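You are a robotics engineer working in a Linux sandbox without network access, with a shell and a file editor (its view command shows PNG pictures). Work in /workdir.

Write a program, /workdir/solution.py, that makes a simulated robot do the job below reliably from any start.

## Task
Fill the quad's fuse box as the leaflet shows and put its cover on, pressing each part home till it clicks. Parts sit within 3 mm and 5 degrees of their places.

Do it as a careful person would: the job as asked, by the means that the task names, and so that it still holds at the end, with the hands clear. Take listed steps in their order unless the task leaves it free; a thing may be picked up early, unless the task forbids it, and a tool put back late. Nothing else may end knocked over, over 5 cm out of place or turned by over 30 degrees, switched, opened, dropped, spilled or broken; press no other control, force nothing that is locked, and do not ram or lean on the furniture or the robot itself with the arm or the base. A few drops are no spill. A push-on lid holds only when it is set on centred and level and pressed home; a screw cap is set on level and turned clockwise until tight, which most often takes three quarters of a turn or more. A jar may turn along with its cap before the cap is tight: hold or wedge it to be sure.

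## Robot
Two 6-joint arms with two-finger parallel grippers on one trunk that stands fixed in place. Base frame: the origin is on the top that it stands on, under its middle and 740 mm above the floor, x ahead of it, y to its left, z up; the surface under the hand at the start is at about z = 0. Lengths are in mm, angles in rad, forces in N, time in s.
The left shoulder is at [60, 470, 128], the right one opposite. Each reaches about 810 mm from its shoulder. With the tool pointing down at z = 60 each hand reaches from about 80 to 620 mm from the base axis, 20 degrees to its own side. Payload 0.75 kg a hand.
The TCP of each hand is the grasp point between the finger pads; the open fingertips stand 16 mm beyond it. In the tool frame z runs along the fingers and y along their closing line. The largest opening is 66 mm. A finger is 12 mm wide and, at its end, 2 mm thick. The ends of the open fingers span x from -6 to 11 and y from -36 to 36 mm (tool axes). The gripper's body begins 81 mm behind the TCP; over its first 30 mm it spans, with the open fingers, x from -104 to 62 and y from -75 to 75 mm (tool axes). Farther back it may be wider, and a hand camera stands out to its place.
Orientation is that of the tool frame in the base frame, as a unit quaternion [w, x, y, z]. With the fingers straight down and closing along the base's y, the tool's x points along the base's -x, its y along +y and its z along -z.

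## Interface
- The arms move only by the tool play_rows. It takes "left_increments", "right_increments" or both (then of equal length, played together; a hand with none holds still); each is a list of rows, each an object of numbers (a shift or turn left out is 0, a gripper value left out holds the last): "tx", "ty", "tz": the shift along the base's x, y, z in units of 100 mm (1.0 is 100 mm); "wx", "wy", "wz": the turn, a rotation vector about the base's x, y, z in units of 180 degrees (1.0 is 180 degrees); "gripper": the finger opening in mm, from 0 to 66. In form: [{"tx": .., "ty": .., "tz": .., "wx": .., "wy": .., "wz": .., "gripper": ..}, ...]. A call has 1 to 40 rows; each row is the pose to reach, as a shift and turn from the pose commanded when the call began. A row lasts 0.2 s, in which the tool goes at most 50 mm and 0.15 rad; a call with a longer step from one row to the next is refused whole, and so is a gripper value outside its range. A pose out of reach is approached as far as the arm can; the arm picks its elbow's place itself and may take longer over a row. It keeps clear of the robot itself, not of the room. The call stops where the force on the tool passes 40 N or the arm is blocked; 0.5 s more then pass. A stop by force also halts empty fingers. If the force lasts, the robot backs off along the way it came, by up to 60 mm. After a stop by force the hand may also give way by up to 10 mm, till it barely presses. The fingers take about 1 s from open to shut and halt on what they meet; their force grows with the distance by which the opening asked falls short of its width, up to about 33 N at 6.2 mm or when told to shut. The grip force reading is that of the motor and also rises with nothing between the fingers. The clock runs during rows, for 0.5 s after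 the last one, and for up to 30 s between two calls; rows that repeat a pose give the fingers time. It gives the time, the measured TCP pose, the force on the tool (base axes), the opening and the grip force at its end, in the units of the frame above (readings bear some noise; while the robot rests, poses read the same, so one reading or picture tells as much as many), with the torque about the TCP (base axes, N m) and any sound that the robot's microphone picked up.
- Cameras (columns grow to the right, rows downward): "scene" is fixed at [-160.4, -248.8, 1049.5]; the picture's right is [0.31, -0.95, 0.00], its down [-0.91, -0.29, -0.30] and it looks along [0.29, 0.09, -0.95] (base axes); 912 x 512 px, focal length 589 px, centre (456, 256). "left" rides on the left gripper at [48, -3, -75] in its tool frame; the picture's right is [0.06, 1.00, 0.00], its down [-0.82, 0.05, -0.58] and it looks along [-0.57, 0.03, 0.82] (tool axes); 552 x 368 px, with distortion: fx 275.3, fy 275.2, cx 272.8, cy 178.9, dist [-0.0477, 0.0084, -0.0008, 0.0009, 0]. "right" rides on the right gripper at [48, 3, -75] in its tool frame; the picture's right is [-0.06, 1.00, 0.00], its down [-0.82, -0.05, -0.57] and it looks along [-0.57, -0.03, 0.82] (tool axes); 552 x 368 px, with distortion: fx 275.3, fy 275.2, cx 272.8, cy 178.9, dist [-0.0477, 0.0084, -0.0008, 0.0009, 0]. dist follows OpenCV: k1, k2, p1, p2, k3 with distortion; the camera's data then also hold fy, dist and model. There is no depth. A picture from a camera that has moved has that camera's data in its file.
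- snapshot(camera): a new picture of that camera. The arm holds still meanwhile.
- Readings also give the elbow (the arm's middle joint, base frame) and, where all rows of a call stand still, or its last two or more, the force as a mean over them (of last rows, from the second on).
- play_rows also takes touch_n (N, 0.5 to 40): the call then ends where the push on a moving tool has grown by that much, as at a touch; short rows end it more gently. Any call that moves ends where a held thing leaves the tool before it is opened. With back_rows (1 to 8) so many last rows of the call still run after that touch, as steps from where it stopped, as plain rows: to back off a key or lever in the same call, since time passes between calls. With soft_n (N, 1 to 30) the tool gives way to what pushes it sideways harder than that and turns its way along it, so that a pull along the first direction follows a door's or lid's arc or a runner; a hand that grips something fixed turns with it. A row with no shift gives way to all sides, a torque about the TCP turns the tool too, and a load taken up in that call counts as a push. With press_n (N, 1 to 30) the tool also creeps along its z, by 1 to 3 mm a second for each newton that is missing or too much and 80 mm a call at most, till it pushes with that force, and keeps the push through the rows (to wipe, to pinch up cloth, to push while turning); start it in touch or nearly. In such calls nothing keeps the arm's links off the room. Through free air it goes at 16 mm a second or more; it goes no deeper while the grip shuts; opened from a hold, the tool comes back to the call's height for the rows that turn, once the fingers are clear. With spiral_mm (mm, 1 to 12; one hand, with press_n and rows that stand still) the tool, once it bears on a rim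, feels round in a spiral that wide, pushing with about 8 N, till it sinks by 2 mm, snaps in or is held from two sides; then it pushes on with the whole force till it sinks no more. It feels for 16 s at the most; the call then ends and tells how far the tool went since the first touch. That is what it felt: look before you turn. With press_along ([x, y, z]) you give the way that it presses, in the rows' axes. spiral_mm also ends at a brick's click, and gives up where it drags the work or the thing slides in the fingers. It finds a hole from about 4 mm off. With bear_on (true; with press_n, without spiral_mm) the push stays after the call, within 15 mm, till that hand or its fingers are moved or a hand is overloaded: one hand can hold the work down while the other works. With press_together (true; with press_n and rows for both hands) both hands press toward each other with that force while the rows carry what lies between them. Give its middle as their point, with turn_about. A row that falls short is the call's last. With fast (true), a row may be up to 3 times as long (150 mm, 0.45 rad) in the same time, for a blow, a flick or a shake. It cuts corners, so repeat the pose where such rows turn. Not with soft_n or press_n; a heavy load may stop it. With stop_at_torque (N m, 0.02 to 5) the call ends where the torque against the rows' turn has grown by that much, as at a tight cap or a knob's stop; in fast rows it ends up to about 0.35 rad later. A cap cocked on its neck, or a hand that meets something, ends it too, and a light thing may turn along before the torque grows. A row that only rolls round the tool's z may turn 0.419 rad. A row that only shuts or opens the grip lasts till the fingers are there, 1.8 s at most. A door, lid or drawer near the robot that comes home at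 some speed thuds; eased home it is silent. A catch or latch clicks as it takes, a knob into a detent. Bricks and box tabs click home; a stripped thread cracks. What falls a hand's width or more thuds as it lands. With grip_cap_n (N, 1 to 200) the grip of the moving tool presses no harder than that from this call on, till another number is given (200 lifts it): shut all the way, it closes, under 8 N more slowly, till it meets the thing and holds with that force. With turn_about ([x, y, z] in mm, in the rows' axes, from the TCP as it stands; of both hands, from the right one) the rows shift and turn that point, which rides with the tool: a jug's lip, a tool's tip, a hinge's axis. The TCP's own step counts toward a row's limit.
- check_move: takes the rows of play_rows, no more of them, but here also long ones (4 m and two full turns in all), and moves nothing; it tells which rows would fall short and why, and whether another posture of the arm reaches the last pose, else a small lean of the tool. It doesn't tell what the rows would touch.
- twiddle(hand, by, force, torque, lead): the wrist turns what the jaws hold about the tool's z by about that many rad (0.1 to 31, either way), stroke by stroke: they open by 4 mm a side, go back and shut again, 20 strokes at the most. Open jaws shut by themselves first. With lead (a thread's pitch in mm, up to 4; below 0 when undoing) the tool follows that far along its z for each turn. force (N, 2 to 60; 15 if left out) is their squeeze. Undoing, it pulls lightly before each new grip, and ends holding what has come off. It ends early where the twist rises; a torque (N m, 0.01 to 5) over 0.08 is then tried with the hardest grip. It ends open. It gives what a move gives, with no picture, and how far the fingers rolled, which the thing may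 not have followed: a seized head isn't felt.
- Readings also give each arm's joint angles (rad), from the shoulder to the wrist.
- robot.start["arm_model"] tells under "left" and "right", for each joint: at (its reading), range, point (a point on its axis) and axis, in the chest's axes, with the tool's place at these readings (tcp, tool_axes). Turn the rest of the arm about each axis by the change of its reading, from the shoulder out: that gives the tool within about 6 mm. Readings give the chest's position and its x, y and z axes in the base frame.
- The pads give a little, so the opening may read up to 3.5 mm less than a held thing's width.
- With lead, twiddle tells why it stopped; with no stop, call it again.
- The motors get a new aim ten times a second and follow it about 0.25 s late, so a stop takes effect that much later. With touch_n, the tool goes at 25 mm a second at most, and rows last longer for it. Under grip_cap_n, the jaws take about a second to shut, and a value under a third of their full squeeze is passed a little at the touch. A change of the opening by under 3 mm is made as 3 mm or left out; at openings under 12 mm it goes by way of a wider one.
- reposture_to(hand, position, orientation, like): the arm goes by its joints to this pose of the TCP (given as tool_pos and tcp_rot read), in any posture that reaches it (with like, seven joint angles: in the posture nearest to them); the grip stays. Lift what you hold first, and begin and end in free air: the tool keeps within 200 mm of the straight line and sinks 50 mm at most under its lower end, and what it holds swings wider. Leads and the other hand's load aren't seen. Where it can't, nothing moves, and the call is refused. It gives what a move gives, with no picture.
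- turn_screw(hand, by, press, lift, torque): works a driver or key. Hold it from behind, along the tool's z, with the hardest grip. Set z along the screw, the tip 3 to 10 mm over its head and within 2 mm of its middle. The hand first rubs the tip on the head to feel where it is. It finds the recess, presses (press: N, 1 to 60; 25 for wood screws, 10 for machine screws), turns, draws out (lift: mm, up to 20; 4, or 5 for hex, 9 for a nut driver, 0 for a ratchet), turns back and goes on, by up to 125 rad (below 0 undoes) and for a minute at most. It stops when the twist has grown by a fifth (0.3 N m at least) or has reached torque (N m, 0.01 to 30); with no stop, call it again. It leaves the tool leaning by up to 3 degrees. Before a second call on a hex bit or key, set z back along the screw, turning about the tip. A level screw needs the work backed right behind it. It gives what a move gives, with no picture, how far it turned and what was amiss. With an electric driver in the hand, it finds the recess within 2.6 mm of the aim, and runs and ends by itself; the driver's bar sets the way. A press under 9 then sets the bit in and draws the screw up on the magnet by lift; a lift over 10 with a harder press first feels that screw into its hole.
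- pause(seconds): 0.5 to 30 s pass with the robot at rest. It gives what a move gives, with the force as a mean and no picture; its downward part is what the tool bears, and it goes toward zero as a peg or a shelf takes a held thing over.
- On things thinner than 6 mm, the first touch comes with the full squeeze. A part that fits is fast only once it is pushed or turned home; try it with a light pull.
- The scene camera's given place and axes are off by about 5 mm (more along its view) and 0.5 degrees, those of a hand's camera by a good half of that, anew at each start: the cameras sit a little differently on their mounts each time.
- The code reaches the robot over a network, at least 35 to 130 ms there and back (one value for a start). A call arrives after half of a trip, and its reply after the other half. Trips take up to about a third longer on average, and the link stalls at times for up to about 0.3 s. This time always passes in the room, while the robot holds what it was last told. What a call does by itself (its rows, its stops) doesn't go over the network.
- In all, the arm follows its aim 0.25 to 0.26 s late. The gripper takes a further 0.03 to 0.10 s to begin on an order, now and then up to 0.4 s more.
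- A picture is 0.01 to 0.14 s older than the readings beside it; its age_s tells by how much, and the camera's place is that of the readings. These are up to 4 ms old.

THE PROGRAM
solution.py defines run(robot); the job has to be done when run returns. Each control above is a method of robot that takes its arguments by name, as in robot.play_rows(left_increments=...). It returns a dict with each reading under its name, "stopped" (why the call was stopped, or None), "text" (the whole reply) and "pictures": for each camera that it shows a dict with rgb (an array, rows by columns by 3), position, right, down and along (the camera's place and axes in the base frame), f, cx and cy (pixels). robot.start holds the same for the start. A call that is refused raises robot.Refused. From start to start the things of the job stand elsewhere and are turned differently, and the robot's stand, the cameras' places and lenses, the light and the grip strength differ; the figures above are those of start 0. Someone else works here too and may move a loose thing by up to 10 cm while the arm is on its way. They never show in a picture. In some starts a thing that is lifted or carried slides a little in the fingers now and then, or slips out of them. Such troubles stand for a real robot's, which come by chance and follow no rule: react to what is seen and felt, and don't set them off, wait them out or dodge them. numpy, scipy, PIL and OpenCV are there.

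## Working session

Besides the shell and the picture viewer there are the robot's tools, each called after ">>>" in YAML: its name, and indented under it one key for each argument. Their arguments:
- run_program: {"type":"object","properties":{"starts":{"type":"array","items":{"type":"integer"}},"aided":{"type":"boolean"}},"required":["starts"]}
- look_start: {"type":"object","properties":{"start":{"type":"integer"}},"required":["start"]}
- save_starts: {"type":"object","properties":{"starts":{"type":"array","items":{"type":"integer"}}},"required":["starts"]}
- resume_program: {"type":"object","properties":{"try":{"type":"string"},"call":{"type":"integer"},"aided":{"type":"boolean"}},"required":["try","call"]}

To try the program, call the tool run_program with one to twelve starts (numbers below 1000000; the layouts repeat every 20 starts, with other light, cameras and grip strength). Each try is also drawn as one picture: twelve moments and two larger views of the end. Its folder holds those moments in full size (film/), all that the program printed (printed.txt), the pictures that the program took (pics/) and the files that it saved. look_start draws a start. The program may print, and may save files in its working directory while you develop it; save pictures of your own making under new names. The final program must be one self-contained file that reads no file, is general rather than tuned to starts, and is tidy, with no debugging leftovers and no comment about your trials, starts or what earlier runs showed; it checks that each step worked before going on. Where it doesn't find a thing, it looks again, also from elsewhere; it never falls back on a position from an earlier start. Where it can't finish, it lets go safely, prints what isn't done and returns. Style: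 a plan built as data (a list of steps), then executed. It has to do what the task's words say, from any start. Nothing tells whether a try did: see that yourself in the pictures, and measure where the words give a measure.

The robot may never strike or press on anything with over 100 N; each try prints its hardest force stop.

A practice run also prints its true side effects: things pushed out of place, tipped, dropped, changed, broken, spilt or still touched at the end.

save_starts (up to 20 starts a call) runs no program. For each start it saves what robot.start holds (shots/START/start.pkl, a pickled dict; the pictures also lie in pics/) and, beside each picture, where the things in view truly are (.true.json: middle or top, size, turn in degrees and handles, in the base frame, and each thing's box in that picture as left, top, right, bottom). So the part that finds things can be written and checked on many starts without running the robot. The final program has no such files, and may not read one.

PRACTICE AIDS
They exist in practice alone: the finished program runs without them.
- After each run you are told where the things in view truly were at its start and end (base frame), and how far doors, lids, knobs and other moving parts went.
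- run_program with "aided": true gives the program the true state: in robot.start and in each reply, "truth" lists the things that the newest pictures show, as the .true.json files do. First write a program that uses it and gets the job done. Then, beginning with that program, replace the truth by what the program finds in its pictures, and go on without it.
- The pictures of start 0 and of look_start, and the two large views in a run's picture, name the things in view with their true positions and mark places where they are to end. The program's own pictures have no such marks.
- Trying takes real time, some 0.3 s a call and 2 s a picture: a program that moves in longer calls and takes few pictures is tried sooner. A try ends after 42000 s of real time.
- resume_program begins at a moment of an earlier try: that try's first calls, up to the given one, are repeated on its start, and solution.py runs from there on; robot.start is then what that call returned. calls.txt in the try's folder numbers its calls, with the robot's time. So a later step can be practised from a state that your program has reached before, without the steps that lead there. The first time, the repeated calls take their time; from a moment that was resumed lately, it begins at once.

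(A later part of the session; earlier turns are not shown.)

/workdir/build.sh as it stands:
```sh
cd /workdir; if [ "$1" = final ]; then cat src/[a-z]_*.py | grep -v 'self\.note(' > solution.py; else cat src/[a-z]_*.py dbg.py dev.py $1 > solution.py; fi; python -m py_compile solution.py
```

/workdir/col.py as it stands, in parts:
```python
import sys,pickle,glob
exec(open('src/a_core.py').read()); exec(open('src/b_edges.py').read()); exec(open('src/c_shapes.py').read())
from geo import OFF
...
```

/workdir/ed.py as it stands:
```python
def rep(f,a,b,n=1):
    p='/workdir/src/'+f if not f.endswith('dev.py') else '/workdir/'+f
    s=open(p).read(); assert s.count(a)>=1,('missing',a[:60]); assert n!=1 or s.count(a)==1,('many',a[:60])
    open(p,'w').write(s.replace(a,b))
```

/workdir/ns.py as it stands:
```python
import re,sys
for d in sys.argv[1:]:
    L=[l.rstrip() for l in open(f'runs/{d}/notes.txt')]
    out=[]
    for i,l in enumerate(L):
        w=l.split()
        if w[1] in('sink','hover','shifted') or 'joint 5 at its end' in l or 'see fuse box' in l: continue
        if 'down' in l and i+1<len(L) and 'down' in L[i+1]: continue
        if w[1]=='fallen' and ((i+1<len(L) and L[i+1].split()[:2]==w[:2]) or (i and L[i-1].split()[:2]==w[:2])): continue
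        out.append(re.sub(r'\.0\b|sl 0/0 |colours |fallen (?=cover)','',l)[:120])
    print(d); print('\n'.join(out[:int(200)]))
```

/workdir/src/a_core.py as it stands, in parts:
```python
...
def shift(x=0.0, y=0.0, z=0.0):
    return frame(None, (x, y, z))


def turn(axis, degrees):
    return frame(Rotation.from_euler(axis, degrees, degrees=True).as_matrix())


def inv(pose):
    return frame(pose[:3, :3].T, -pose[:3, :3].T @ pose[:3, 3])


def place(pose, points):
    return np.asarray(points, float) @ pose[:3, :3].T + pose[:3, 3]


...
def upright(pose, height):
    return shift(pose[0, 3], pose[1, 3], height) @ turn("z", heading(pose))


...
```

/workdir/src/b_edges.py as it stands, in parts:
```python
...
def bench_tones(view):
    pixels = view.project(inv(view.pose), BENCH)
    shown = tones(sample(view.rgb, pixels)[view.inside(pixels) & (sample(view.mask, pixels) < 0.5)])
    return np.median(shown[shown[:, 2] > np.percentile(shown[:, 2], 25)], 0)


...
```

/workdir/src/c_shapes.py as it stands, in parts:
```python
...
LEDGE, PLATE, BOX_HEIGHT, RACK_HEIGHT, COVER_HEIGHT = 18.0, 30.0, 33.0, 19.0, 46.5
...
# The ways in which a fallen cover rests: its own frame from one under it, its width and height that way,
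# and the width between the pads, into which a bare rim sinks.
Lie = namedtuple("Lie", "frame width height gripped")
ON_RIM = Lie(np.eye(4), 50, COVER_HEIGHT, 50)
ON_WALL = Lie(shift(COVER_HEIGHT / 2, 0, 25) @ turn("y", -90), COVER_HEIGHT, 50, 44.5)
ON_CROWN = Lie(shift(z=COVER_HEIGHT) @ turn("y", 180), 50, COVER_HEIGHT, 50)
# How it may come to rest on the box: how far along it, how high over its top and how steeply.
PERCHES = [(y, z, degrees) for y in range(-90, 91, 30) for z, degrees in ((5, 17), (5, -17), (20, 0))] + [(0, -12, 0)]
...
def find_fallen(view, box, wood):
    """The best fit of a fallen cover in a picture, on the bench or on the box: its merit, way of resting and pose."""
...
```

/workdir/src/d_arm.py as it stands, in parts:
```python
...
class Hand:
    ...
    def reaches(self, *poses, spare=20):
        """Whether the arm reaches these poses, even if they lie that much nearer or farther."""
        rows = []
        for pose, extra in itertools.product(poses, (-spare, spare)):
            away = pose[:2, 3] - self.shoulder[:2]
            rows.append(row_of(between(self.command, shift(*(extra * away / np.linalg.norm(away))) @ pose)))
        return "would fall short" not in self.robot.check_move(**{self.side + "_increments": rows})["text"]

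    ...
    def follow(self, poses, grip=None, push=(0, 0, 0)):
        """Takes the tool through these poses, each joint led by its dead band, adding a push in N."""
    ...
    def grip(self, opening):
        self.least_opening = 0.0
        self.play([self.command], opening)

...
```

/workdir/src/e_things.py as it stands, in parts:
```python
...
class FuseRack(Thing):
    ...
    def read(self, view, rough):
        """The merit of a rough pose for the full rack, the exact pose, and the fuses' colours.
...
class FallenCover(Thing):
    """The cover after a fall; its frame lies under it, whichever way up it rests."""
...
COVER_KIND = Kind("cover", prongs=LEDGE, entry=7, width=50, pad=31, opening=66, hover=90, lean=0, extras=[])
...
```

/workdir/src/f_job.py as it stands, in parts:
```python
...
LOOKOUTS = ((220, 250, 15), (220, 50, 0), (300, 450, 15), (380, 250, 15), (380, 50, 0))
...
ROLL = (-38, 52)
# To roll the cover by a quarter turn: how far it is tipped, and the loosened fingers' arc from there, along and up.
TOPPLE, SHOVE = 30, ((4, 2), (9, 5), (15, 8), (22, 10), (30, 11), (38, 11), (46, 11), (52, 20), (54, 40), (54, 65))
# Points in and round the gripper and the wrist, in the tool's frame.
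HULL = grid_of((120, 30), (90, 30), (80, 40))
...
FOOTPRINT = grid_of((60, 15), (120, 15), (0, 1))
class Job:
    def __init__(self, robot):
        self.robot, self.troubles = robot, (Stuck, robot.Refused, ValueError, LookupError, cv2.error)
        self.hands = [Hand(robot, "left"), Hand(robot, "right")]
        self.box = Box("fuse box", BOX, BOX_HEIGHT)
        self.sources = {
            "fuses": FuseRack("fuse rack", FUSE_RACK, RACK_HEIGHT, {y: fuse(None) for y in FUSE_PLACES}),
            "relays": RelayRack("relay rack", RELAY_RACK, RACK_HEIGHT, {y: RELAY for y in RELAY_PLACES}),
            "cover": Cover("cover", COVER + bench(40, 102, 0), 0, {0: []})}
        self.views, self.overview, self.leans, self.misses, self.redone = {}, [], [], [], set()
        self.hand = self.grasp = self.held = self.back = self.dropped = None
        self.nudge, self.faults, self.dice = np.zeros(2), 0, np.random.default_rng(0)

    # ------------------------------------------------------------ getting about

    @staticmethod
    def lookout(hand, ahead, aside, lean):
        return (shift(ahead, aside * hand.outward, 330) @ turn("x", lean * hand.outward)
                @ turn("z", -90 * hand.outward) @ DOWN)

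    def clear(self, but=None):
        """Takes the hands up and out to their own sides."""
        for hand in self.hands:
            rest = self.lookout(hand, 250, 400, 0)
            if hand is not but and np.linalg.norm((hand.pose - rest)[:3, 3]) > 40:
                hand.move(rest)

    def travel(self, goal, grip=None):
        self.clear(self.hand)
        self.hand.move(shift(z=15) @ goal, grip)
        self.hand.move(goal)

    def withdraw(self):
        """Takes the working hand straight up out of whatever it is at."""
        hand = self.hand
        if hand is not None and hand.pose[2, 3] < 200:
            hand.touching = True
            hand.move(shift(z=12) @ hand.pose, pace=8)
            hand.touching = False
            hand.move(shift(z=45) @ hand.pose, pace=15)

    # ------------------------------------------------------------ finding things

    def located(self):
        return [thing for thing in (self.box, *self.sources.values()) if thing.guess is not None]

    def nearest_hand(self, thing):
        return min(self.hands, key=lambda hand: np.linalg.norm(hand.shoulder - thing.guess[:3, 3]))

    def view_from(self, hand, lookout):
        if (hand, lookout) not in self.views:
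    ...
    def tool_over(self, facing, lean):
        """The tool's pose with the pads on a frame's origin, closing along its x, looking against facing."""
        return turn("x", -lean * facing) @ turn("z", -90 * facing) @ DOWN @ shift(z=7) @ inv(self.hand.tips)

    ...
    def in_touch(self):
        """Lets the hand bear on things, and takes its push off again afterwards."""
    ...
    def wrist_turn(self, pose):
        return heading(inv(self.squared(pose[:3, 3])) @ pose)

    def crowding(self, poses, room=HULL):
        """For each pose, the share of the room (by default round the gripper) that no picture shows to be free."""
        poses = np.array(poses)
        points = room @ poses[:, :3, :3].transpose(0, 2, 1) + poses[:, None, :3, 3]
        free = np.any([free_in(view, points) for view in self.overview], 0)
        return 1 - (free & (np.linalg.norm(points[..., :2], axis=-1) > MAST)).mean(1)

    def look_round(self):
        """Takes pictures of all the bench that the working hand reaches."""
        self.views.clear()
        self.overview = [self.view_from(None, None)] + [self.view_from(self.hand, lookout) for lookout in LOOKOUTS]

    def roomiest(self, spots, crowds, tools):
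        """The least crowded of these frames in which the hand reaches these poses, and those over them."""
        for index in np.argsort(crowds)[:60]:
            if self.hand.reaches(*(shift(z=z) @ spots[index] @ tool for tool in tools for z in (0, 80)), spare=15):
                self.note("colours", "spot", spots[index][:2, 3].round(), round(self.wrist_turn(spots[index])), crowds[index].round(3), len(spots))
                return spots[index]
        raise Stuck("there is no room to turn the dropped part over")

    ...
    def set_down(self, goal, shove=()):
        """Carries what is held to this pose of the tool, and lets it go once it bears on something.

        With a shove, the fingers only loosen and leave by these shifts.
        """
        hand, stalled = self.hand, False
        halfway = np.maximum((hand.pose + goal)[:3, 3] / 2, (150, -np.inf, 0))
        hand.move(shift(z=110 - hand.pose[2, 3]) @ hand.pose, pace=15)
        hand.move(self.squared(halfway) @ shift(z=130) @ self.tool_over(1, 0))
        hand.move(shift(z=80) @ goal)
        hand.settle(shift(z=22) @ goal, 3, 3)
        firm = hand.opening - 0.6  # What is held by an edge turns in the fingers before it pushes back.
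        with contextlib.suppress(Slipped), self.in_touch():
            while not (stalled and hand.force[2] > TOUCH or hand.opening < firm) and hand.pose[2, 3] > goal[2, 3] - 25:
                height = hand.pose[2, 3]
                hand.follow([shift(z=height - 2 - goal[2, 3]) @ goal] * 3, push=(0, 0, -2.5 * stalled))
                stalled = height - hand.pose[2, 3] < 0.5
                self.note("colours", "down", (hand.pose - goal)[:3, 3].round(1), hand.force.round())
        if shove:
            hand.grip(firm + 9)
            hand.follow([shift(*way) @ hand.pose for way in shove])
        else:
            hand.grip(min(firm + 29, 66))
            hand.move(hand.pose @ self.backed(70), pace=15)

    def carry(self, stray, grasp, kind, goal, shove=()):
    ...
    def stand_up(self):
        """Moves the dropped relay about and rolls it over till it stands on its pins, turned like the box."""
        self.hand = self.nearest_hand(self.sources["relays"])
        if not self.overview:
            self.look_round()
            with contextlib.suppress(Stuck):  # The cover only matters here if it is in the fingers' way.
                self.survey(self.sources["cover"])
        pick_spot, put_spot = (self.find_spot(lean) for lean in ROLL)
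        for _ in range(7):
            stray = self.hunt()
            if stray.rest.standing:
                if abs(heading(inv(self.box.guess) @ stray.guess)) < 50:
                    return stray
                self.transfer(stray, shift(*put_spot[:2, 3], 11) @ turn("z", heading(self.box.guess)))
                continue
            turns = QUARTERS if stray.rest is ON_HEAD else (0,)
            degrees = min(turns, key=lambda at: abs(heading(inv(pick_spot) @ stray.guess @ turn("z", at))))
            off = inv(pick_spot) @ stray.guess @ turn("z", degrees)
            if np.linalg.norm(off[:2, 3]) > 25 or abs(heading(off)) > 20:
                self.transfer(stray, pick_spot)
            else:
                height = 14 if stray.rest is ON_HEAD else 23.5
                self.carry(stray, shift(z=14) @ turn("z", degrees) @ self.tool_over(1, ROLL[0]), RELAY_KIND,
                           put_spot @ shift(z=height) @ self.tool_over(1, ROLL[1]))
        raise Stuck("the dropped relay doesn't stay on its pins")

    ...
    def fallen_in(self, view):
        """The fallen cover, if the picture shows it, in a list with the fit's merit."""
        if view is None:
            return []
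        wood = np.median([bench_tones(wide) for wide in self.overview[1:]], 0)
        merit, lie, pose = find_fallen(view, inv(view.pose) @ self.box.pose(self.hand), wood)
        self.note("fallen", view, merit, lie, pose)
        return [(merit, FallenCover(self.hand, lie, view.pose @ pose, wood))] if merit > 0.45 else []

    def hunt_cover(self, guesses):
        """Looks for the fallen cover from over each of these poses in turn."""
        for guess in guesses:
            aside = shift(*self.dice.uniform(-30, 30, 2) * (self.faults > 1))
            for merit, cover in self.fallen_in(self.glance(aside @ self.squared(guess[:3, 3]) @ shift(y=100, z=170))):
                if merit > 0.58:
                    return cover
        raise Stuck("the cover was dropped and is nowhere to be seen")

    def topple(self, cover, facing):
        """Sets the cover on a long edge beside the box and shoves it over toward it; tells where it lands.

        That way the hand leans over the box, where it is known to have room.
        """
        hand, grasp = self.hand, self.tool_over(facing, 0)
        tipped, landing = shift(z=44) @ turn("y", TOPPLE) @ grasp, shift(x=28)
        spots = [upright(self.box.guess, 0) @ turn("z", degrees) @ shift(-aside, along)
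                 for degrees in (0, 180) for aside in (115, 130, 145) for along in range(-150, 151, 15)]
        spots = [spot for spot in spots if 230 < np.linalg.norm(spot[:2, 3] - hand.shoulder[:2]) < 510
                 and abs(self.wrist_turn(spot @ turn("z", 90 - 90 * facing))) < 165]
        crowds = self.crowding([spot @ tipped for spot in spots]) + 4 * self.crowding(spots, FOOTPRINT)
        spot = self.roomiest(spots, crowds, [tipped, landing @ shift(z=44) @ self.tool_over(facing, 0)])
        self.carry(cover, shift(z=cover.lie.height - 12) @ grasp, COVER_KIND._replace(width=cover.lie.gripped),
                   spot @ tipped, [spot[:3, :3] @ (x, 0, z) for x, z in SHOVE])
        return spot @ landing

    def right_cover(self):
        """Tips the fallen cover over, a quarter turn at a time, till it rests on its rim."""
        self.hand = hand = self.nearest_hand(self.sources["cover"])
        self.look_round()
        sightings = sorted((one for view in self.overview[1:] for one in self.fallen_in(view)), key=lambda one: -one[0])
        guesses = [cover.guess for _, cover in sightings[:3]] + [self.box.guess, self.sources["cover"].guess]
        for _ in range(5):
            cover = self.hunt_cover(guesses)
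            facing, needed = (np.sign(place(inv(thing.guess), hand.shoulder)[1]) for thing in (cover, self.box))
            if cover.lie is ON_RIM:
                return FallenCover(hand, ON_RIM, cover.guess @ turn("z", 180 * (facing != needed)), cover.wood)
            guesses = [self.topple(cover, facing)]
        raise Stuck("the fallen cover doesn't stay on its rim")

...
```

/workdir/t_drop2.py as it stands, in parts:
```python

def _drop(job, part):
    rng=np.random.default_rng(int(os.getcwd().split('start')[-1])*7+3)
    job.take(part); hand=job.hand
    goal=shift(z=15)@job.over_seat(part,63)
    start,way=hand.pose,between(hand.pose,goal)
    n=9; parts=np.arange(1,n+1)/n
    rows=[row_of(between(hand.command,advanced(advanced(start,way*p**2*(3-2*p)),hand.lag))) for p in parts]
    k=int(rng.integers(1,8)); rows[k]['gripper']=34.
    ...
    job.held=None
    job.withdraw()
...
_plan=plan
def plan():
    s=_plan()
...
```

View /tmp/m.png

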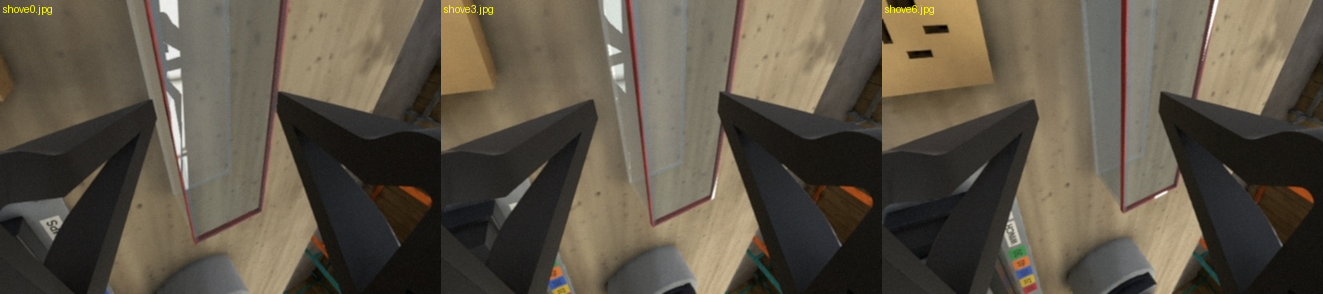

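```bash
cd /workdir && cat > /tmp/e.py <<'EOF'
from ed import rep
rep('c_shapes.py','''# and the width between the pads, into which a bare rim sinks.
Lie = namedtuple("Lie", "frame width height gripped")
ON_RIM = Lie(np.eye(4), 50, COVER_HEIGHT, 50)
ON_WALL = Lie(shift(COVER_HEIGHT / 2, 0, 25) @ turn("y", -90), COVER_HEIGHT, 50, 44.5)
ON_CROWN = Lie(shift(z=COVER_HEIGHT) @ turn("y", 180), 50, COVER_HEIGHT, 50)
''','''# the height at which to hold it, and the width between the pads, into which a bare rim sinks.
Lie = namedtuple("Lie", "frame width height pad gripped")
ON_RIM = Lie(np.eye(4), 50, COVER_HEIGHT, 31, 50)
ON_WALL = Lie(shift(COVER_HEIGHT / 2, 0, 25) @ turn("y", -90), COVER_HEIGHT, 50, 38, 44.5)
ON_CROWN = Lie(shift(z=COVER_HEIGHT) @ turn("y", 180), 50, COVER_HEIGHT, 28, 50)
''')
rep('f_job.py','shift(z=cover.lie.height - 12) @ grasp','shift(z=cover.lie.pad) @ grasp')
rep('f_job.py','''        With a shove, the fingers only loosen and leave by these shifts.
''','''        With a shove, the fingers only loosen, while the hand still bears down, and leave by these shifts.
''')
rep('f_job.py','''hand.force.round())
        if shove:
            hand.grip(firm + 9)
            hand.follow(''','''hand.force.round())
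            if shove:
                hand.least_opening = 0.0
                hand.follow([shift(z=-6) @ hand.pose] * 3, firm + 9)
        if shove:
            hand.follow(''')
rep('f_job.py','''        """Takes pictures of all the bench that the working hand reaches."""
        self.views.clear()
        self.overview = [self.view_from(None, None)] + [self.view_from(self.hand, lookout) for lookout in LOOKOUTS]
''','''        """Takes pictures of all the bench that the working hand reaches, and gives those of its own camera."""
        self.views.clear()
        scene, *views = [self.view_from(None, None)] + [self.view_from(self.hand, lookout) for lookout in LOOKOUTS]
        self.overview += [scene] + views
        self.wood = np.median([bench_tones(view) for view in views], 0)
        return views
''')
rep('f_job.py','''        wood = np.median([bench_tones(wide) for wide in self.overview[1:]], 0)
        merit, lie, pose = find_fallen(view, inv(view.pose) @ self.box.pose(self.hand), wood)
''','''        merit, lie, pose = find_fallen(view, inv(view.pose) @ self.box.pose(self.hand), self.wood)
''')
rep('f_job.py','view.pose @ pose, wood))] if merit > 0.45','view.pose @ pose, self.wood))] if merit > 0.45')
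rep('f_job.py','180 * (facing != needed)), cover.wood)','180 * (facing != needed)), self.wood)')
rep('f_job.py','if merit > 0.58:','if merit > 0.5:')
rep('f_job.py','''        self.look_round()
        sightings = sorted((one for view in self.overview[1:] for one in self.fallen_in(view)), key=lambda one: -one[0])
''','''        sightings = sorted((one for view in self.look_round() for one in self.fallen_in(view)), key=lambda one: -one[0])
''')
rep('f_job.py','self.held = self.back = self.dropped = None','self.held = self.back = self.dropped = self.wood = None')
EOF
PYTHONPATH=. python /tmp/e.py && grep -n "def set_down" -A32 src/f_job.py
```

```text
522:    def set_down(self, goal, shove=()):
523-        """Carries what is held to this pose of the tool, and lets it go once it bears on something.
524-
525-        With a shove, the fingers only loosen, while the hand still bears down, and leave by these shifts.
526-        """
527-        hand, stalled = self.hand, False
528-        halfway = np.maximum((hand.pose + goal)[:3, 3] / 2, (150, -np.inf, 0))
529-        hand.move(shift(z=110 - hand.pose[2, 3]) @ hand.pose, pace=15)
530-        hand.move(self.squared(halfway) @ shift(z=130) @ self.tool_over(1, 0))
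531-        hand.move(shift(z=80) @ goal)
532-        hand.settle(shift(z=22) @ goal, 3, 3)
533-        firm = hand.opening - 0.6  # What is held by an edge turns in the fingers before it pushes back.
534-        with contextlib.suppress(Slipped), self.in_touch():
535-            while not (stalled and hand.force[2] > TOUCH or hand.opening < firm) and hand.pose[2, 3] > goal[2, 3] - 25:
536-                height = hand.pose[2, 3]
537-                hand.follow([shift(z=height - 2 - goal[2, 3]) @ goal] * 3, push=(0, 0, -2.5 * stalled))
538-                stalled = height - hand.pose[2, 3] < 0.5
539-                self.note("colours", "down", (hand.pose - goal)[:3, 3].round(1), hand.force.round())
540-            if shove:
541-                hand.least_opening = 0.0
542-                hand.follow([shift(z=-6) @ hand.pose] * 3, firm + 9)
543-        if shove:
544-            hand.follow([shift(*way) @ hand.pose for way in shove])
545-        else:
546-            hand.grip(min(firm + 29, 66))
547-            hand.move(hand.pose @ self.backed(70), pace=15)
548-
549-    def carry(self, stray, grasp, kind, goal, shove=()):
550-        self.pick(stray, grasp, kind)
551-        start, self.dropped, self.misses = self.hand.pose, goal, []
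552-        try:
553-            self.set_down(goal, shove)
554-        finally:
```

```bash
cd /workdir && cat > /tmp/e.py <<'EOF'
from ed import rep
rep('f_job.py','''        with contextlib.suppress(Slipped), self.in_touch():
            while not (stalled''','''        hand.least_opening = 0.0
        with self.in_touch():
            while not (stalled''')
rep('f_job.py','''                hand.least_opening = 0.0
                hand.follow([shift(z=-6) @ hand.pose] * 3, firm + 9)
''','''                hand.follow([shift(z=-4) @ hand.pose] * 3, firm + 8)
''')
EOF
PYTHONPATH=. python /tmp/e.py && sh build.sh t_res3.py && echo built
```

```text
built
```

>>> resume_program:
  try: "047_start1166"
  call: 464
  aided: true

```text
start 1166: the program ran to its end; ended at 3133 s after 2417 calls; force stops 0; side effects: none; picture: runs/069_start1166/film.png
truly, at the start (base frame, mm): yellow maxi fuse middle [128.0, 100.0, 23.0], turned -90.0 degrees; green maxi fuse middle [128.0, 220.0, 23.0], turned -90.0 degrees; orange maxi fuse middle [128.0, 60.0, 23.0], turned -90.0 degrees; red maxi fuse middle [128.0, 140.0, 23.0], turned -90.0 degrees; blue maxi fuse middle [128.0, 260.0, 23.0], turned -90.0 degrees; cube relay middle [103.0, -281.0, 26.0], turned -90.0 degrees; cube relay middle [103.0, -339.0, 26.0], turned -90.0 degrees; clear fuse cover middle [198.0, -269.0, 23.0], turned -105.0 degrees; fuse box leaflet middle [377.0, -332.0, 133.0], turned -87.0 degrees; white maxi fuse middle [128.0, 180.0, 23.0], turned -90.0 degrees; flashlight middle [438.0, 485.0, 22.0], turned -35.0 degrees
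truly, at the end (base frame, mm): yellow maxi fuse middle [128.0, -47.0, 38.0], turned -90.0 degrees; green maxi fuse middle [128.0, -101.0, 38.0], turned -90.0 degrees; orange maxi fuse middle [128.0, -83.0, 38.0], turned -90.0 degrees; red maxi fuse middle [127.0, -29.0, 38.0], turned -90.0 degrees; blue maxi fuse middle [128.0, -65.0, 38.0], turned -90.0 degrees; cube relay middle [128.0, -129.0, 40.0], turned -90.0 degrees; cube relay middle [128.0, -163.0, 40.0], turned -90.0 degrees; clear fuse cover middle [36.0, -239.0, 23.0], turned -83.0 degrees; fuse box leaflet middle [377.0, -333.0, 133.0], turned -87.0 degrees; flashlight middle [438.0, 485.0, 22.0], turned -35.0 degrees; white maxi fuse middle [128.0, 180.0, 23.0], turned -90.0 degrees
65 FAULT stopped in row 5 (right hand): the held thing left the tool; the commanded pose is now the measured 
438 FAULT the fallen cover doesn't stay on its rim
527 FAULT stopped in row 5 (right hand): the held thing left the tool; the commanded pose is now the measured 
769 FAULT stopped in row 5 (right hand): the held thing left the tool; the commanded pose is now the measured 
1008 FAULT stopped in row 5 (right hand): the held thing left the tool; the commanded pose is now the measured 
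1394 FAULT the fallen cover doesn't stay on its rim
1785 FAULT the fallen cover doesn't stay on its rim
2104 FAULT stopped in row 5 (right hand): the held thing left the tool; the commanded pose is now the measured 
2413 FAULT stopped in row 5 (right hand): the held thing left the tool; the commanded pose is now the measured 
RESULT stopped in row 5 (right hand): the held thing left the tool; the commanded pose is now the measured one
[([36.0, -239.0, 23.0], 180, -83.0)] 2417 cpu 672
```

>>> resume_program:
  try: "046_start1160"
  call: 486
  aided: true

```text
start 1160: the program ran to its end; ended at 1855 s after 559 calls; force stops 0; side effects: none; picture: runs/070_start1160/film.png
truly, at the start (base frame, mm): yellow maxi fuse middle [128.0, 100.0, 23.0], turned -90.0 degrees; green maxi fuse middle [128.0, 220.0, 23.0], turned -90.0 degrees; orange maxi fuse middle [128.0, 60.0, 23.0], turned -90.0 degrees; red maxi fuse middle [128.0, 140.0, 23.0], turned -90.0 degrees; blue maxi fuse middle [128.0, 260.0, 23.0], turned -90.0 degrees; cube relay middle [103.0, -281.0, 26.0], turned -90.0 degrees; cube relay middle [103.0, -339.0, 26.0], turned -90.0 degrees; clear fuse cover middle [194.0, -312.0, 23.0], turned -105.0 degrees; fuse box leaflet middle [396.0, -359.0, 133.0], turned -79.0 degrees; white maxi fuse middle [128.0, 180.0, 23.0], turned -90.0 degrees; flashlight middle [438.0, 485.0, 22.0], turned -35.0 degrees
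truly, at the end (base frame, mm): yellow maxi fuse middle [127.0, -47.0, 38.0], turned -90.0 degrees; green maxi fuse middle [127.0, -101.0, 38.0], turned -90.0 degrees; orange maxi fuse middle [127.0, -83.0, 37.0], turned -90.0 degrees; red maxi fuse middle [127.0, -29.0, 38.0], turned -90.0 degrees; blue maxi fuse middle [127.0, -65.0, 38.0], turned -90.0 degrees; cube relay middle [128.0, -129.0, 40.0], turned -90.0 degrees; cube relay middle [128.0, -163.0, 40.0], turned -90.0 degrees; clear fuse cover middle [48.0, -217.0, 25.0], turned -88.0 degrees; fuse box leaflet middle [397.0, -360.0, 133.0], turned -79.0 degrees; flashlight middle [438.0, 485.0, 22.0], turned -35.0 degrees; white maxi fuse middle [128.0, 180.0, 23.0], turned -90.0 degrees
121 FAULT the fallen cover isn't where it was seen
143 FAULT the cover was dropped and is nowhere to be seen
165 FAULT the cover was dropped and is nowhere to be seen
187 FAULT the cover was dropped and is nowhere to be seen
209 FAULT the cover was dropped and is nowhere to be seen
231 FAULT the cover was dropped and is nowhere to be seen
253 FAULT the cover was dropped and is nowhere to be seen
354 FAULT it slipped out of the fingers
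555 FAULT the fingers didn't close on it
RESULT the fingers didn't close on it
[([48.0, -217.0, 25.0], 90, -88.0)] 559 cpu 532
```

```bash
cd /workdir && for r in 069_start1166 070_start1160; do python ns.py $r | grep -v "see cover" | cut -c1-100 | head -40; done
```

```text
069_start1166
15 fallen 0.90 CROWN [ 225. -168. -6.] -14 4 [([236, -167, 23], 180, -99)]
31 spot [ 1. -247.] 165 0.258 107
62 down [-0.4 0. -7.2] [ 3. -2. 19.]
65 fault stopped in row 5 (right hand): the held thing left the tool; the commanded pose is now the 
83 fallen 0.75 CROWN [ 11. -265. -8.] 3 4 [([21, -251, 23], 180, -82)]
116 spot [ 1. -217.] 167 0.202 107
148 down [-0.2 0.7 -8.5] [ 1. 1. 15.]
155 fallen 0.84 CROWN [ 33. -228. -8.] 0 5 []
188 spot [ 1. -217.] 167 0.202 107
222 down [-0.2 0.9 -6.4] [ 1. -1. 19.]
229 fallen 0.83 CROWN [ 34. -232. -7.] 0 5 []
262 spot [ 1. -217.] 167 0.202 107
292 down [-0.7 0.3 -7.1] [ 3. -3. 15.]
299 fallen 0.81 CROWN [ 31. -226. -7.] 4 5 []
332 spot [ 1. -217.] 167 0.202 107
364 down [-0.4 0.6 -6.7] [-1. -2. 13.]
371 fallen 0.85 CROWN [ 30. -230. -7.] -5 3 [([40, -219, 23], 180, -90)]
404 spot [ 1. -217.] 167 0.202 107
435 down [-1.4 0.2 -7.2] [-1. -0. 14.]
438 fault the cover doesn't stay on its rim
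456 fallen 0.82 CROWN [ 37. -230. -6.] 0 3 [([47, -221, 23], 180, -86)]
492 spot [ 16. -232.] 170 0.202 107
524 down [ 0.2 1.1 -8.3] [-2. 2. 9.]
527 fault stopped in row 5 (right hand): the held thing left the tool; the commanded pose is now the
545 fallen 0.89 CROWN [ 28. -245. -6.] 3 4 []
582 spot [ 1. -217.] 167 0.202 107
614 down [-0.8 0.3 -7.5] [ 1. 0. 17.]
621 fallen 0.85 CROWN [ 33. -227. -4.] 0 4 []
658 spot [ 1. -217.] 167 0.202 107
689 down [ 0. 0.5 -7. ] [ 2. -1. 16.]
696 fallen 0.85 CROWN [ 35. -231. -9.] 0 5 [([45, -217, 23], 180, -85)]
733 spot [ 1. -217.] 167 0.202 107
766 down [-0.5 0.2 -7.1] [-1. -1. 23.]
769 fault stopped in row 5 (right hand): the held thing left the tool; the commanded pose is now the
787 fallen 0.90 CROWN [ 20. -243. -12.] 2 5 [([26, -222, 23], 180, -83)]
824 spot [ 1. -217.] 167 0.202 107
854 down [-0.6 0.1 -7.7] [ 2. -2. 16.]
861 fallen 0.86 CROWN [ 35. -225. -6.] 1 3 []
898 spot [ 1. -217.] 167 0.202 107
070_start1160
15 fallen 0.90 CROWN [ 231. -182. -4.] -35 1 [([227, -179, 23], 180, -123)]
22 spot [ 1. -217.] 167 0.225 107
55 down [ -0.9 0.2 -10.1] [ 2. -3. 18.]
62 fallen 0.87 CROWN [ 46. -219. -4.] 0 1 [([40, -217, 23], 180, -87)]
69 spot [ 1. -217.] 167 0.225 107
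101 down [-0.1 1.1 -5.8] [-1. -3. 14.]
108 fallen 0.87 CROWN [ 38. -218. -4.] 1 1 [([32, -217, 23], 180, -86)]
115 spot [ 1. -217.] 167 0.225 107
121 fault the cover isn't where it was seen
139 fallen 0.33 RIM [ 128. -111. 17.] 6 19 [([-40, -179, 23], 180, -85)]
143 fallen 0.22 CROWN [ 27. -200. 3.] 6 11 [([-40, -179, 23], 180, -85)]
143 fault the cover was dropped and is nowhere to be seen
161 fallen 0.30 RIM [131. -93. 9.] 4 13 [([-40, -179, 23], 180, -85)]
165 fallen 0.07 RIM [ 151. -210. -14.] -24 3 [([-40, -179, 23], 180, -85)]
165 fault the cover was dropped and is nowhere to be seen
183 fallen 0.33 RIM [ 132. -132. 39.] 2 17 [([-40, -179, 23], 180, -85)]
187 fallen 0.07 RIM [ 130. -184. 51.] 1 1 [([-40, -179, 23], 180, -85)]
187 fault the cover was dropped and is nowhere to be seen
205 fallen 0.30 RIM [ 128. -109. 24.] 2 10 [([-40, -179, 23], 180, -85)]
209 fallen 0.48 RIM [ -45. -168. -1.] 7 18 [([-40, -179, 23], 180, -85)]
209 fault the cover was dropped and is nowhere to be seen
227 fallen 0.30 RIM [ 131. -132. 38.] 2 19 [([-40, -179, 23], 180, -85)]
231 fallen 0.26 RIM [ 5. -158. 13.] 6 7 [([-40, -179, 23], 180, -85)]
231 fault the cover was dropped and is nowhere to be seen
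249 fallen 0.31 RIM [ 134. -125. 41.] 2 12 [([-40, -179, 23], 180, -85)]
253 fallen 0.15 RIM [ 133. -182. 54.] -2 2 [([-40, -179, 23], 180, -85)]
253 fault the cover was dropped and is nowhere to be seen
271 fallen 0.31 RIM [ 131. -133. 41.] 2 17 [([-40, -179, 23], 180, -85)]
275 fallen 0.68 CROWN [ -34. -171. -7.] 3 1 [([-40, -179, 23], 180, -85)]
289 spot [ 1. -217.] 167 0.212 107
321 down [ -0.6 0.5 -11.3] [ 1. 1. 12.]
328 fallen 0.87 CROWN [ 44. -216. -4.] 0 2 [([37, -215, 23], 180, -88)]
342 spot [ 1. -217.] 167 0.212 107
354 fault it slipped out of the fingers
372 fallen 0.90 CROWN [ 37. -216. -4.] 2 2 [([31, -215, 23], 180, -86)]
386 spot [ 1. -217.] 167 0.212 107
420 down [ -0.4 0.9 -11. ] [ 1. 1. 11.]
427 fallen 0.85 CROWN [ 37. -216. -4.] 0 0 [([31, -217, 23], 180, -87)]
441 spot [ 1. -217.] 167 0.212 107
```

```bash
cd /workdir && cat > /tmp/e.py <<'EOF'
from ed import rep
rep('c_shapes.py','50, COVER_HEIGHT, 28, 50)','50, COVER_HEIGHT, 25, 50)')
rep('f_job.py','''# To roll the cover by a quarter turn: how far it is tipped, and the loosened fingers' arc from there, along and up.
TOPPLE, SHOVE = 30, ((4, 2), (9, 5), (15, 8), (22, 10), (30, 11), (38, 11), (46, 11), (52, 20), (54, 40), (54, 65))
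''','''# To roll the cover by a quarter turn: how far it is tipped in the fingers, and how far they shove it from there.
TOPPLE, SHOVE = 38, 34
''')
rep('f_job.py','''        With a shove, the fingers only loosen, while the hand still bears down, and leave by these shifts.
''','''        With a shove, the fingers only loosen and leave by these shifts.
''')
rep('f_job.py','''            if shove:
                hand.follow([shift(z=-4) @ hand.pose] * 3, firm + 8)
        if shove:
''','''        if shove:
            hand.grip(firm + 7)
''')
s=open('src/f_job.py').read()
a=s.index('    def topple(self'); b=s.index('    def right_cover(self')
s=s[:a]+'''    @staticmethod
    def shove(lie):
        """The shifts by which the rear finger tips the cover on over its front edge, and the hand leaves it.

        The finger creeps up the wall meanwhile; if it rubbed downward, the cover would slide instead.
        """
        tips = np.array([place(turn("y", TOPPLE + SHOVE * part), (-lie.width - 2, 0, lie.pad - 7 + 8 * part))
                         for part in np.linspace(0, 1, 8)])
        return np.r_[tips[1:], tips[-1] + [(8, 0, 3), (12, 0, 12), (14, 0, 32), (14, 0, 55)]] - tips[0]

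    def topple(self, cover, facing):
        """Sets the cover on a long edge beside the box and shoves it over toward it; tells where it lands.

        That way the hand leans over the box, where it is known to have room.
        """
        hand, lie, grasp = self.hand, cover.lie, self.tool_over(facing, 0)
        tipped = turn("y", TOPPLE) @ shift(-lie.width / 2, 0, lie.pad) @ grasp
        spots = [upright(self.box.guess, 0) @ turn("z", degrees) @ shift(-aside, along)
                 for degrees in (0, 180) for aside in (120, 135, 150) for along in range(-150, 151, 15)]
        spots = [spot for spot in spots if 230 < np.linalg.norm(spot[:2, 3] - hand.shoulder[:2]) < 510
                 and abs(self.wrist_turn(spot @ turn("z", 90 - 90 * facing))) < 165]
        crowds = self.crowding([spot @ tipped for spot in spots]) + 4 * self.crowding(spots, FOOTPRINT)
        spot = self.roomiest(spots, crowds, [tipped, shift(25, 0, 35) @ grasp])
        self.carry(cover, shift(z=lie.pad) @ grasp, COVER_KIND._replace(width=lie.gripped),
                   spot @ tipped, [spot[:3, :3] @ way for way in self.shove(lie)])
        return spot @ shift(x=25)

'''+s[b:]
open('src/f_job.py','w').write(s)
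rep('f_job.py','''            if cover.lie is ON_RIM:
                return FallenCover(hand, ON_RIM, cover.guess @ turn("z", 180 * (facing != needed)), self.wood)
''','''            if cover.lie is not ON_WALL:  # Either end will do: the one that suits the box, or the room before it.
                wanted = needed if cover.lie is ON_RIM else -needed
                cover = FallenCover(hand, cover.lie, cover.guess @ turn("z", 180 * (facing != wanted)), self.wood)
                facing = wanted
            if cover.lie is ON_RIM:
                return cover
''')
EOF
PYTHONPATH=. python /tmp/e.py && sh build.sh t_res3.py && echo built
```

```text
built
```

>>> resume_program:
  try: "047_start1166"
  call: 464
  aided: true

```text
start 1166: the program ran to its end; ended at 1105 s after 223 calls; force stops 0; side effects: none; picture: runs/071_start1166/film.png
truly, at the start (base frame, mm): yellow maxi fuse middle [128.0, 100.0, 23.0], turned -90.0 degrees; green maxi fuse middle [128.0, 220.0, 23.0], turned -90.0 degrees; orange maxi fuse middle [128.0, 60.0, 23.0], turned -90.0 degrees; red maxi fuse middle [128.0, 140.0, 23.0], turned -90.0 degrees; blue maxi fuse middle [128.0, 260.0, 23.0], turned -90.0 degrees; cube relay middle [103.0, -281.0, 26.0], turned -90.0 degrees; cube relay middle [103.0, -339.0, 26.0], turned -90.0 degrees; clear fuse cover middle [198.0, -269.0, 23.0], turned -105.0 degrees; fuse box leaflet middle [377.0, -332.0, 133.0], turned -87.0 degrees; white maxi fuse middle [128.0, 180.0, 23.0], turned -90.0 degrees; flashlight middle [438.0, 485.0, 22.0], turned -35.0 degrees
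truly, at the end (base frame, mm): yellow maxi fuse middle [128.0, -47.0, 38.0], turned -90.0 degrees; green maxi fuse middle [128.0, -101.0, 38.0], turned -90.0 degrees; orange maxi fuse middle [128.0, -83.0, 38.0], turned -90.0 degrees; red maxi fuse middle [127.0, -29.0, 38.0], turned -90.0 degrees; blue maxi fuse middle [128.0, -65.0, 38.0], turned -90.0 degrees; cube relay middle [128.0, -129.0, 40.0], turned -90.0 degrees; cube relay middle [128.0, -163.0, 40.0], turned -90.0 degrees; clear fuse cover middle [128.0, -100.0, 40.0], turned -90.0 degrees; fuse box leaflet middle [377.0, -333.0, 133.0], turned -87.0 degrees; flashlight middle [438.0, 485.0, 22.0], turned -35.0 degrees; white maxi fuse middle [128.0, 180.0, 23.0], turned -90.0 degrees
101 FAULT the cover was dropped and is nowhere to be seen
RESULT None
[([128.0, -100.0, 40.0], 0, -90.0)] 223 cpu 119
```

```bash
cd /workdir && python ns.py 071_start1166 | grep -v "see cover" | cut -c1-100 | head -30
```

```text
071_start1166
15 fallen 0.91 CROWN [ 225. -168. -8.] -14 4 [([236, -167, 23], 180, -99)]
16 spot [281. -22.] 26 0.08 57
50 down [ 0.6 -0.4 -10.3] [ 1. -2. 9.]
57 fallen 0.89 WALL [239. -10. -7.] -178 4 [([245, -8, 25], 90, -83)]
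58 spot [281. -22.] 26 0.08 57
94 down [ 1.6 0.8 -13.6] [ 0. 2. 10.]
101 fallen 0.18 RIM [120. -79. 31.] 6 18 [([260, -12, 25], 90, -81)]
101 fault the cover was dropped and is nowhere to be seen
119 fallen 0.91 WALL [255. -17. -8.] -176 4 [([260, -12, 25], 90, -81)]
120 spot [281. -22.] 26 0.07 57
156 down [ 0.6 0.6 -9.6] [-0. 2. 14.]
163 fallen 0.80 RIM [244. -19. -8.] 3 4 [([250, -16, 23], 0, -83)]
181 feel cover s 1.04 [ 0.2 0.4 1.3 -0. -0.3 0.1] 49.2
181 lifted [120.5 76.8] h 41.9 [0.6 3.6 1.6] [-1. -1. -3.] ([253, -18, 85], 0, -83)
185 feel cover s 0.97 [ 0.2 0.7 1.3 -0.2 -0.3 0.1] 49.2
216 relaxed [1.6 1.9] h 0 [ 0.2 -0.1 -0.1] [ 1. -0. 7.] ([128, -100, 40], 0, -90)
```

>>> resume_program:
  try: "046_start1160"
  call: 486
  aided: true

```text
start 1160: the program ran to its end; ended at 1175 s after 224 calls; force stops 0; side effects: none; picture: runs/072_start1160/film.png
truly, at the start (base frame, mm): yellow maxi fuse middle [128.0, 100.0, 23.0], turned -90.0 degrees; green maxi fuse middle [128.0, 220.0, 23.0], turned -90.0 degrees; orange maxi fuse middle [128.0, 60.0, 23.0], turned -90.0 degrees; red maxi fuse middle [128.0, 140.0, 23.0], turned -90.0 degrees; blue maxi fuse middle [128.0, 260.0, 23.0], turned -90.0 degrees; cube relay middle [103.0, -281.0, 26.0], turned -90.0 degrees; cube relay middle [103.0, -339.0, 26.0], turned -90.0 degrees; clear fuse cover middle [194.0, -312.0, 23.0], turned -105.0 degrees; fuse box leaflet middle [396.0, -359.0, 133.0], turned -79.0 degrees; white maxi fuse middle [128.0, 180.0, 23.0], turned -90.0 degrees; flashlight middle [438.0, 485.0, 22.0], turned -35.0 degrees
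truly, at the end (base frame, mm): yellow maxi fuse middle [127.0, -47.0, 38.0], turned -90.0 degrees; green maxi fuse middle [127.0, -101.0, 38.0], turned -90.0 degrees; orange maxi fuse middle [127.0, -83.0, 37.0], turned -90.0 degrees; red maxi fuse middle [127.0, -29.0, 38.0], turned -90.0 degrees; blue maxi fuse middle [127.0, -65.0, 38.0], turned -90.0 degrees; cube relay middle [128.0, -129.0, 40.0], turned -90.0 degrees; cube relay middle [128.0, -163.0, 40.0], turned -90.0 degrees; clear fuse cover middle [128.0, -100.0, 40.0], turned -90.0 degrees; fuse box leaflet middle [397.0, -360.0, 133.0], turned -79.0 degrees; flashlight middle [438.0, 485.0, 22.0], turned -35.0 degrees; white maxi fuse middle [128.0, 180.0, 23.0], turned -90.0 degrees
110 FAULT the fallen cover isn't where it was seen
RESULT None
[([128.0, -100.0, 40.0], 0, -90.0)] 224 cpu 121
```

>>> resume_program:
  try: "048_start1153"
  call: 478
  aided: true

```text
start 1153: the program ran to its end; ended at 1201 s after 226 calls; force stops 0; side effects: none; picture: runs/073_start1153/film.png
truly, at the start (base frame, mm): yellow maxi fuse middle [128.0, 100.0, 23.0], turned -90.0 degrees; green maxi fuse middle [128.0, 220.0, 23.0], turned -90.0 degrees; orange maxi fuse middle [128.0, 60.0, 23.0], turned -90.0 degrees; red maxi fuse middle [128.0, 140.0, 23.0], turned -90.0 degrees; blue maxi fuse middle [128.0, 260.0, 23.0], turned -90.0 degrees; cube relay middle [103.0, -281.0, 26.0], turned -90.0 degrees; cube relay middle [103.0, -339.0, 26.0], turned -90.0 degrees; clear fuse cover middle [200.0, -328.0, 23.0], turned -98.0 degrees; fuse box leaflet middle [378.0, -307.0, 133.0], turned -81.0 degrees; white maxi fuse middle [128.0, 180.0, 23.0], turned -90.0 degrees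; flashlight middle [438.0, 485.0, 22.0], turned -35.0 degrees
truly, at the end (base frame, mm): yellow maxi fuse middle [129.0, -47.0, 38.0], turned -90.0 degrees; green maxi fuse middle [128.0, -101.0, 38.0], turned -90.0 degrees; orange maxi fuse middle [128.0, -83.0, 37.0], turned -90.0 degrees; red maxi fuse middle [128.0, -29.0, 38.0], turned -90.0 degrees; blue maxi fuse middle [128.0, -65.0, 39.0], turned -90.0 degrees; cube relay middle [128.0, -129.0, 41.0], turned -90.0 degrees; cube relay middle [128.0, -163.0, 40.0], turned -90.0 degrees; clear fuse cover middle [128.0, -100.0, 40.0], turned -90.0 degrees; fuse box leaflet middle [378.0, -307.0, 133.0], turned -82.0 degrees; flashlight middle [438.0, 485.0, 22.0], turned -35.0 degrees; white maxi fuse middle [128.0, 180.0, 23.0], turned -90.0 degrees
78 FAULT it slipped out of the fingers
151 FAULT it slipped out of the fingers
RESULT None
[([128.0, -100.0, 40.0], 0, -90.0)] 226 cpu 135
```

>>> resume_program:
  try: "045_start1157"
  call: 431
  aided: true

```text
start 1157: the program ran to its end; ended at 1485 s after 448 calls; force stops 0; side effects: none; picture: runs/074_start1157/film.png
truly, at the start (base frame, mm): yellow maxi fuse middle [128.0, 100.0, 23.0], turned -90.0 degrees; green maxi fuse middle [128.0, 220.0, 23.0], turned -90.0 degrees; orange maxi fuse middle [128.0, 60.0, 23.0], turned -90.0 degrees; red maxi fuse middle [128.0, 140.0, 23.0], turned -90.0 degrees; blue maxi fuse middle [128.0, 260.0, 23.0], turned -90.0 degrees; cube relay middle [103.0, -281.0, 26.0], turned -90.0 degrees; cube relay middle [103.0, -339.0, 26.0], turned -90.0 degrees; clear fuse cover middle [210.0, -322.0, 23.0], turned -101.0 degrees; fuse box leaflet middle [396.0, -373.0,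 133.0], turned -94.0 degrees; white maxi fuse middle [128.0, 180.0, 23.0], turned -90.0 degrees; flashlight middle [438.0, 485.0, 22.0], turned -35.0 degrees
truly, at the end (base frame, mm): yellow maxi fuse middle [128.0, -47.0, 39.0], turned -90.0 degrees; green maxi fuse middle [129.0, -101.0, 38.0], turned -90.0 degrees; orange maxi fuse middle [128.0, -83.0, 38.0], turned -90.0 degrees; red maxi fuse middle [129.0, -29.0, 38.0], turned -90.0 degrees; blue maxi fuse middle [129.0, -65.0, 38.0], turned -90.0 degrees; cube relay middle [128.0, -129.0, 40.0], turned -90.0 degrees; cube relay middle [128.0, -163.0, 40.0], turned -90.0 degrees; clear fuse cover middle [128.0, -100.0, 40.0], turned -90.0 degrees; fuse box leaflet middle [399.0, -374.0, 133.0], turned -95.0 degrees; flashlight middle [438.0, 485.0, 22.0], turned -35.0 degrees; white maxi fuse middle [128.0, 180.0, 23.0], turned -90.0 degrees
95 FAULT the cover was dropped and is nowhere to be seen
166 FAULT the fingers didn't close on it
368 FAULT the fallen cover doesn't stay on its rim
RESULT None
[([128.0, -100.0, 40.0], 0, -90.0)] 448 cpu 289
```

```bash
cd /workdir && cp final_037.py solution.py; for r in 072_start1160 073_start1153 074_start1157; do python ns.py $r | grep -v -E "see cover|feel|lifted" | cut -c1-100 | head -22; done
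```

```text
072_start1160
15 fallen 0.91 CROWN [ 230. -182. -4.] -35 1 [([227, -179, 23], 180, -123)]
16 spot [266. -7.] 24 0.078 57
48 down [ 1.3 -0. -0.5] [ 1. -6. 8.]
55 fallen 0.86 WALL [252. -1. -14.] 180 9 [([238, -8, 25], 90, -88)]
56 spot [266. -7.] 24 0.101 57
95 down [ 1.9 0.2 -9.1] [ 3. 1. 12.]
102 fallen 0.83 WALL [249. -4. -15.] -176 10 [([235, -10, 25], 90, -84)]
103 spot [266. -7.] 24 0.101 57
110 fault the cover isn't where it was seen
128 fallen 0.88 WALL [313. -48. -8.] -179 1 [([308, -46, 25], 90, -86)]
129 spot [281. -22.] 26 0.065 57
163 down [ 1.3 0.4 -2.2] [1. 0. 7.]
170 fallen 0.81 RIM [259. -17. -6.] -1 1 [([254, -15, 23], 0, -89)]
217 relaxed [0.4 0.7] h 0.2 [ 0.3 -0.1 0.3] [-2. 0. 6.] ([128, -100, 40], 0, -90)
073_start1153
15 fallen 0.91 CROWN [ 235. -176. -3.] 15 3 [([232, -176, 23], 180, -81)]
21 spot [266. -7.] 24 0.355 57
51 down [ 1.2 -0.2 0.8] [-0. -5. 8.]
58 fallen 0.96 WALL [233. 1. -6.] 176 4 [([232, 0, 25], 90, -100)]
64 spot [251. -7.] 22 0.363 57
78 fault it slipped out of the fingers
96 fallen 0.96 WALL [215. 5. -6.] 177 4 [([212, 3, 25], 90, -99)]
97 spot [251. -7.] 22 0.206 57
125 down [-0. -0.8 2.5] [-1. -0. 10.]
132 fallen 0.78 RIM [230. -7. -6.] 0 3 [([227, -10, 23], 0, -97)]
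151 fault it slipped out of the fingers
169 fallen 0.75 RIM [229. -12. -5.] 0 4 [([226, -16, 23], 0, -96)]
219 relaxed [-1.7 2.3] h -0.1 [ 0.4 0. -0.1] [ 2. -2. 3.] ([128, -100, 40], 0, -90)
074_start1157
15 fallen 0.86 WALL [ 299. -161. -4.] -12 2 [([293, -162, 25], 90, -101)]
16 spot [ 11. -232.] 168 0.098 106
50 down [-1. 1.1 -8. ] [-1. -5. 7.]
57 fallen 0.89 CROWN [ 17. -219. 3.] -15 1 []
59 spot [251. -7.] 22 0.245 57
88 down [1.9 0.3 0.5] [ 2. 2. 10.]
95 fallen 0.48 RIM [345. -63. -13.] 89 4 [([263, -13, 23], 180, -89)]
95 fault the cover was dropped and is nowhere to be seen
113 fallen 0.90 CROWN [265. -11. 3.] 0 0 [([263, -13, 23], 180, -89)]
114 spot [281. -22.] 26 0.021 57
146 down [0.5 0.6 3.1] [-2. 0. 15.]
153 fallen 0.84 WALL [272. -14. -7.] 179 10 [([258, -28, 25], 90, -90)]
154 spot [281. -22.] 26 0.039 57
166 fault the fingers didn't close on it
184 fallen 0.95 WALL [263. -22. -2.] 179 4 [([258, -27, 25], 90, -90)]
185 spot [281. -22.] 26 0.039 57
213 down [ 2. -0.1 -1.5] [1. 0. 7.]
220 fallen 0.90 WALL [272. -17. -1.] 180 1 [([269, -22, 25], 90, -90)]
221 spot [281. -22.] 26 0.039 57
250 down [ 2.1 -0.4 -1. ] [0. 2. 7.]
257 fallen 0.83 WALL [285. -9. -8.] 179 11 [([271, -26, 25], 90, -90)]
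```

```bash
cd /workdir && rm -rf src_bak074 && cp -r src src_bak074 && sh build.sh t_drop2.py
```

```text
(no output)
```

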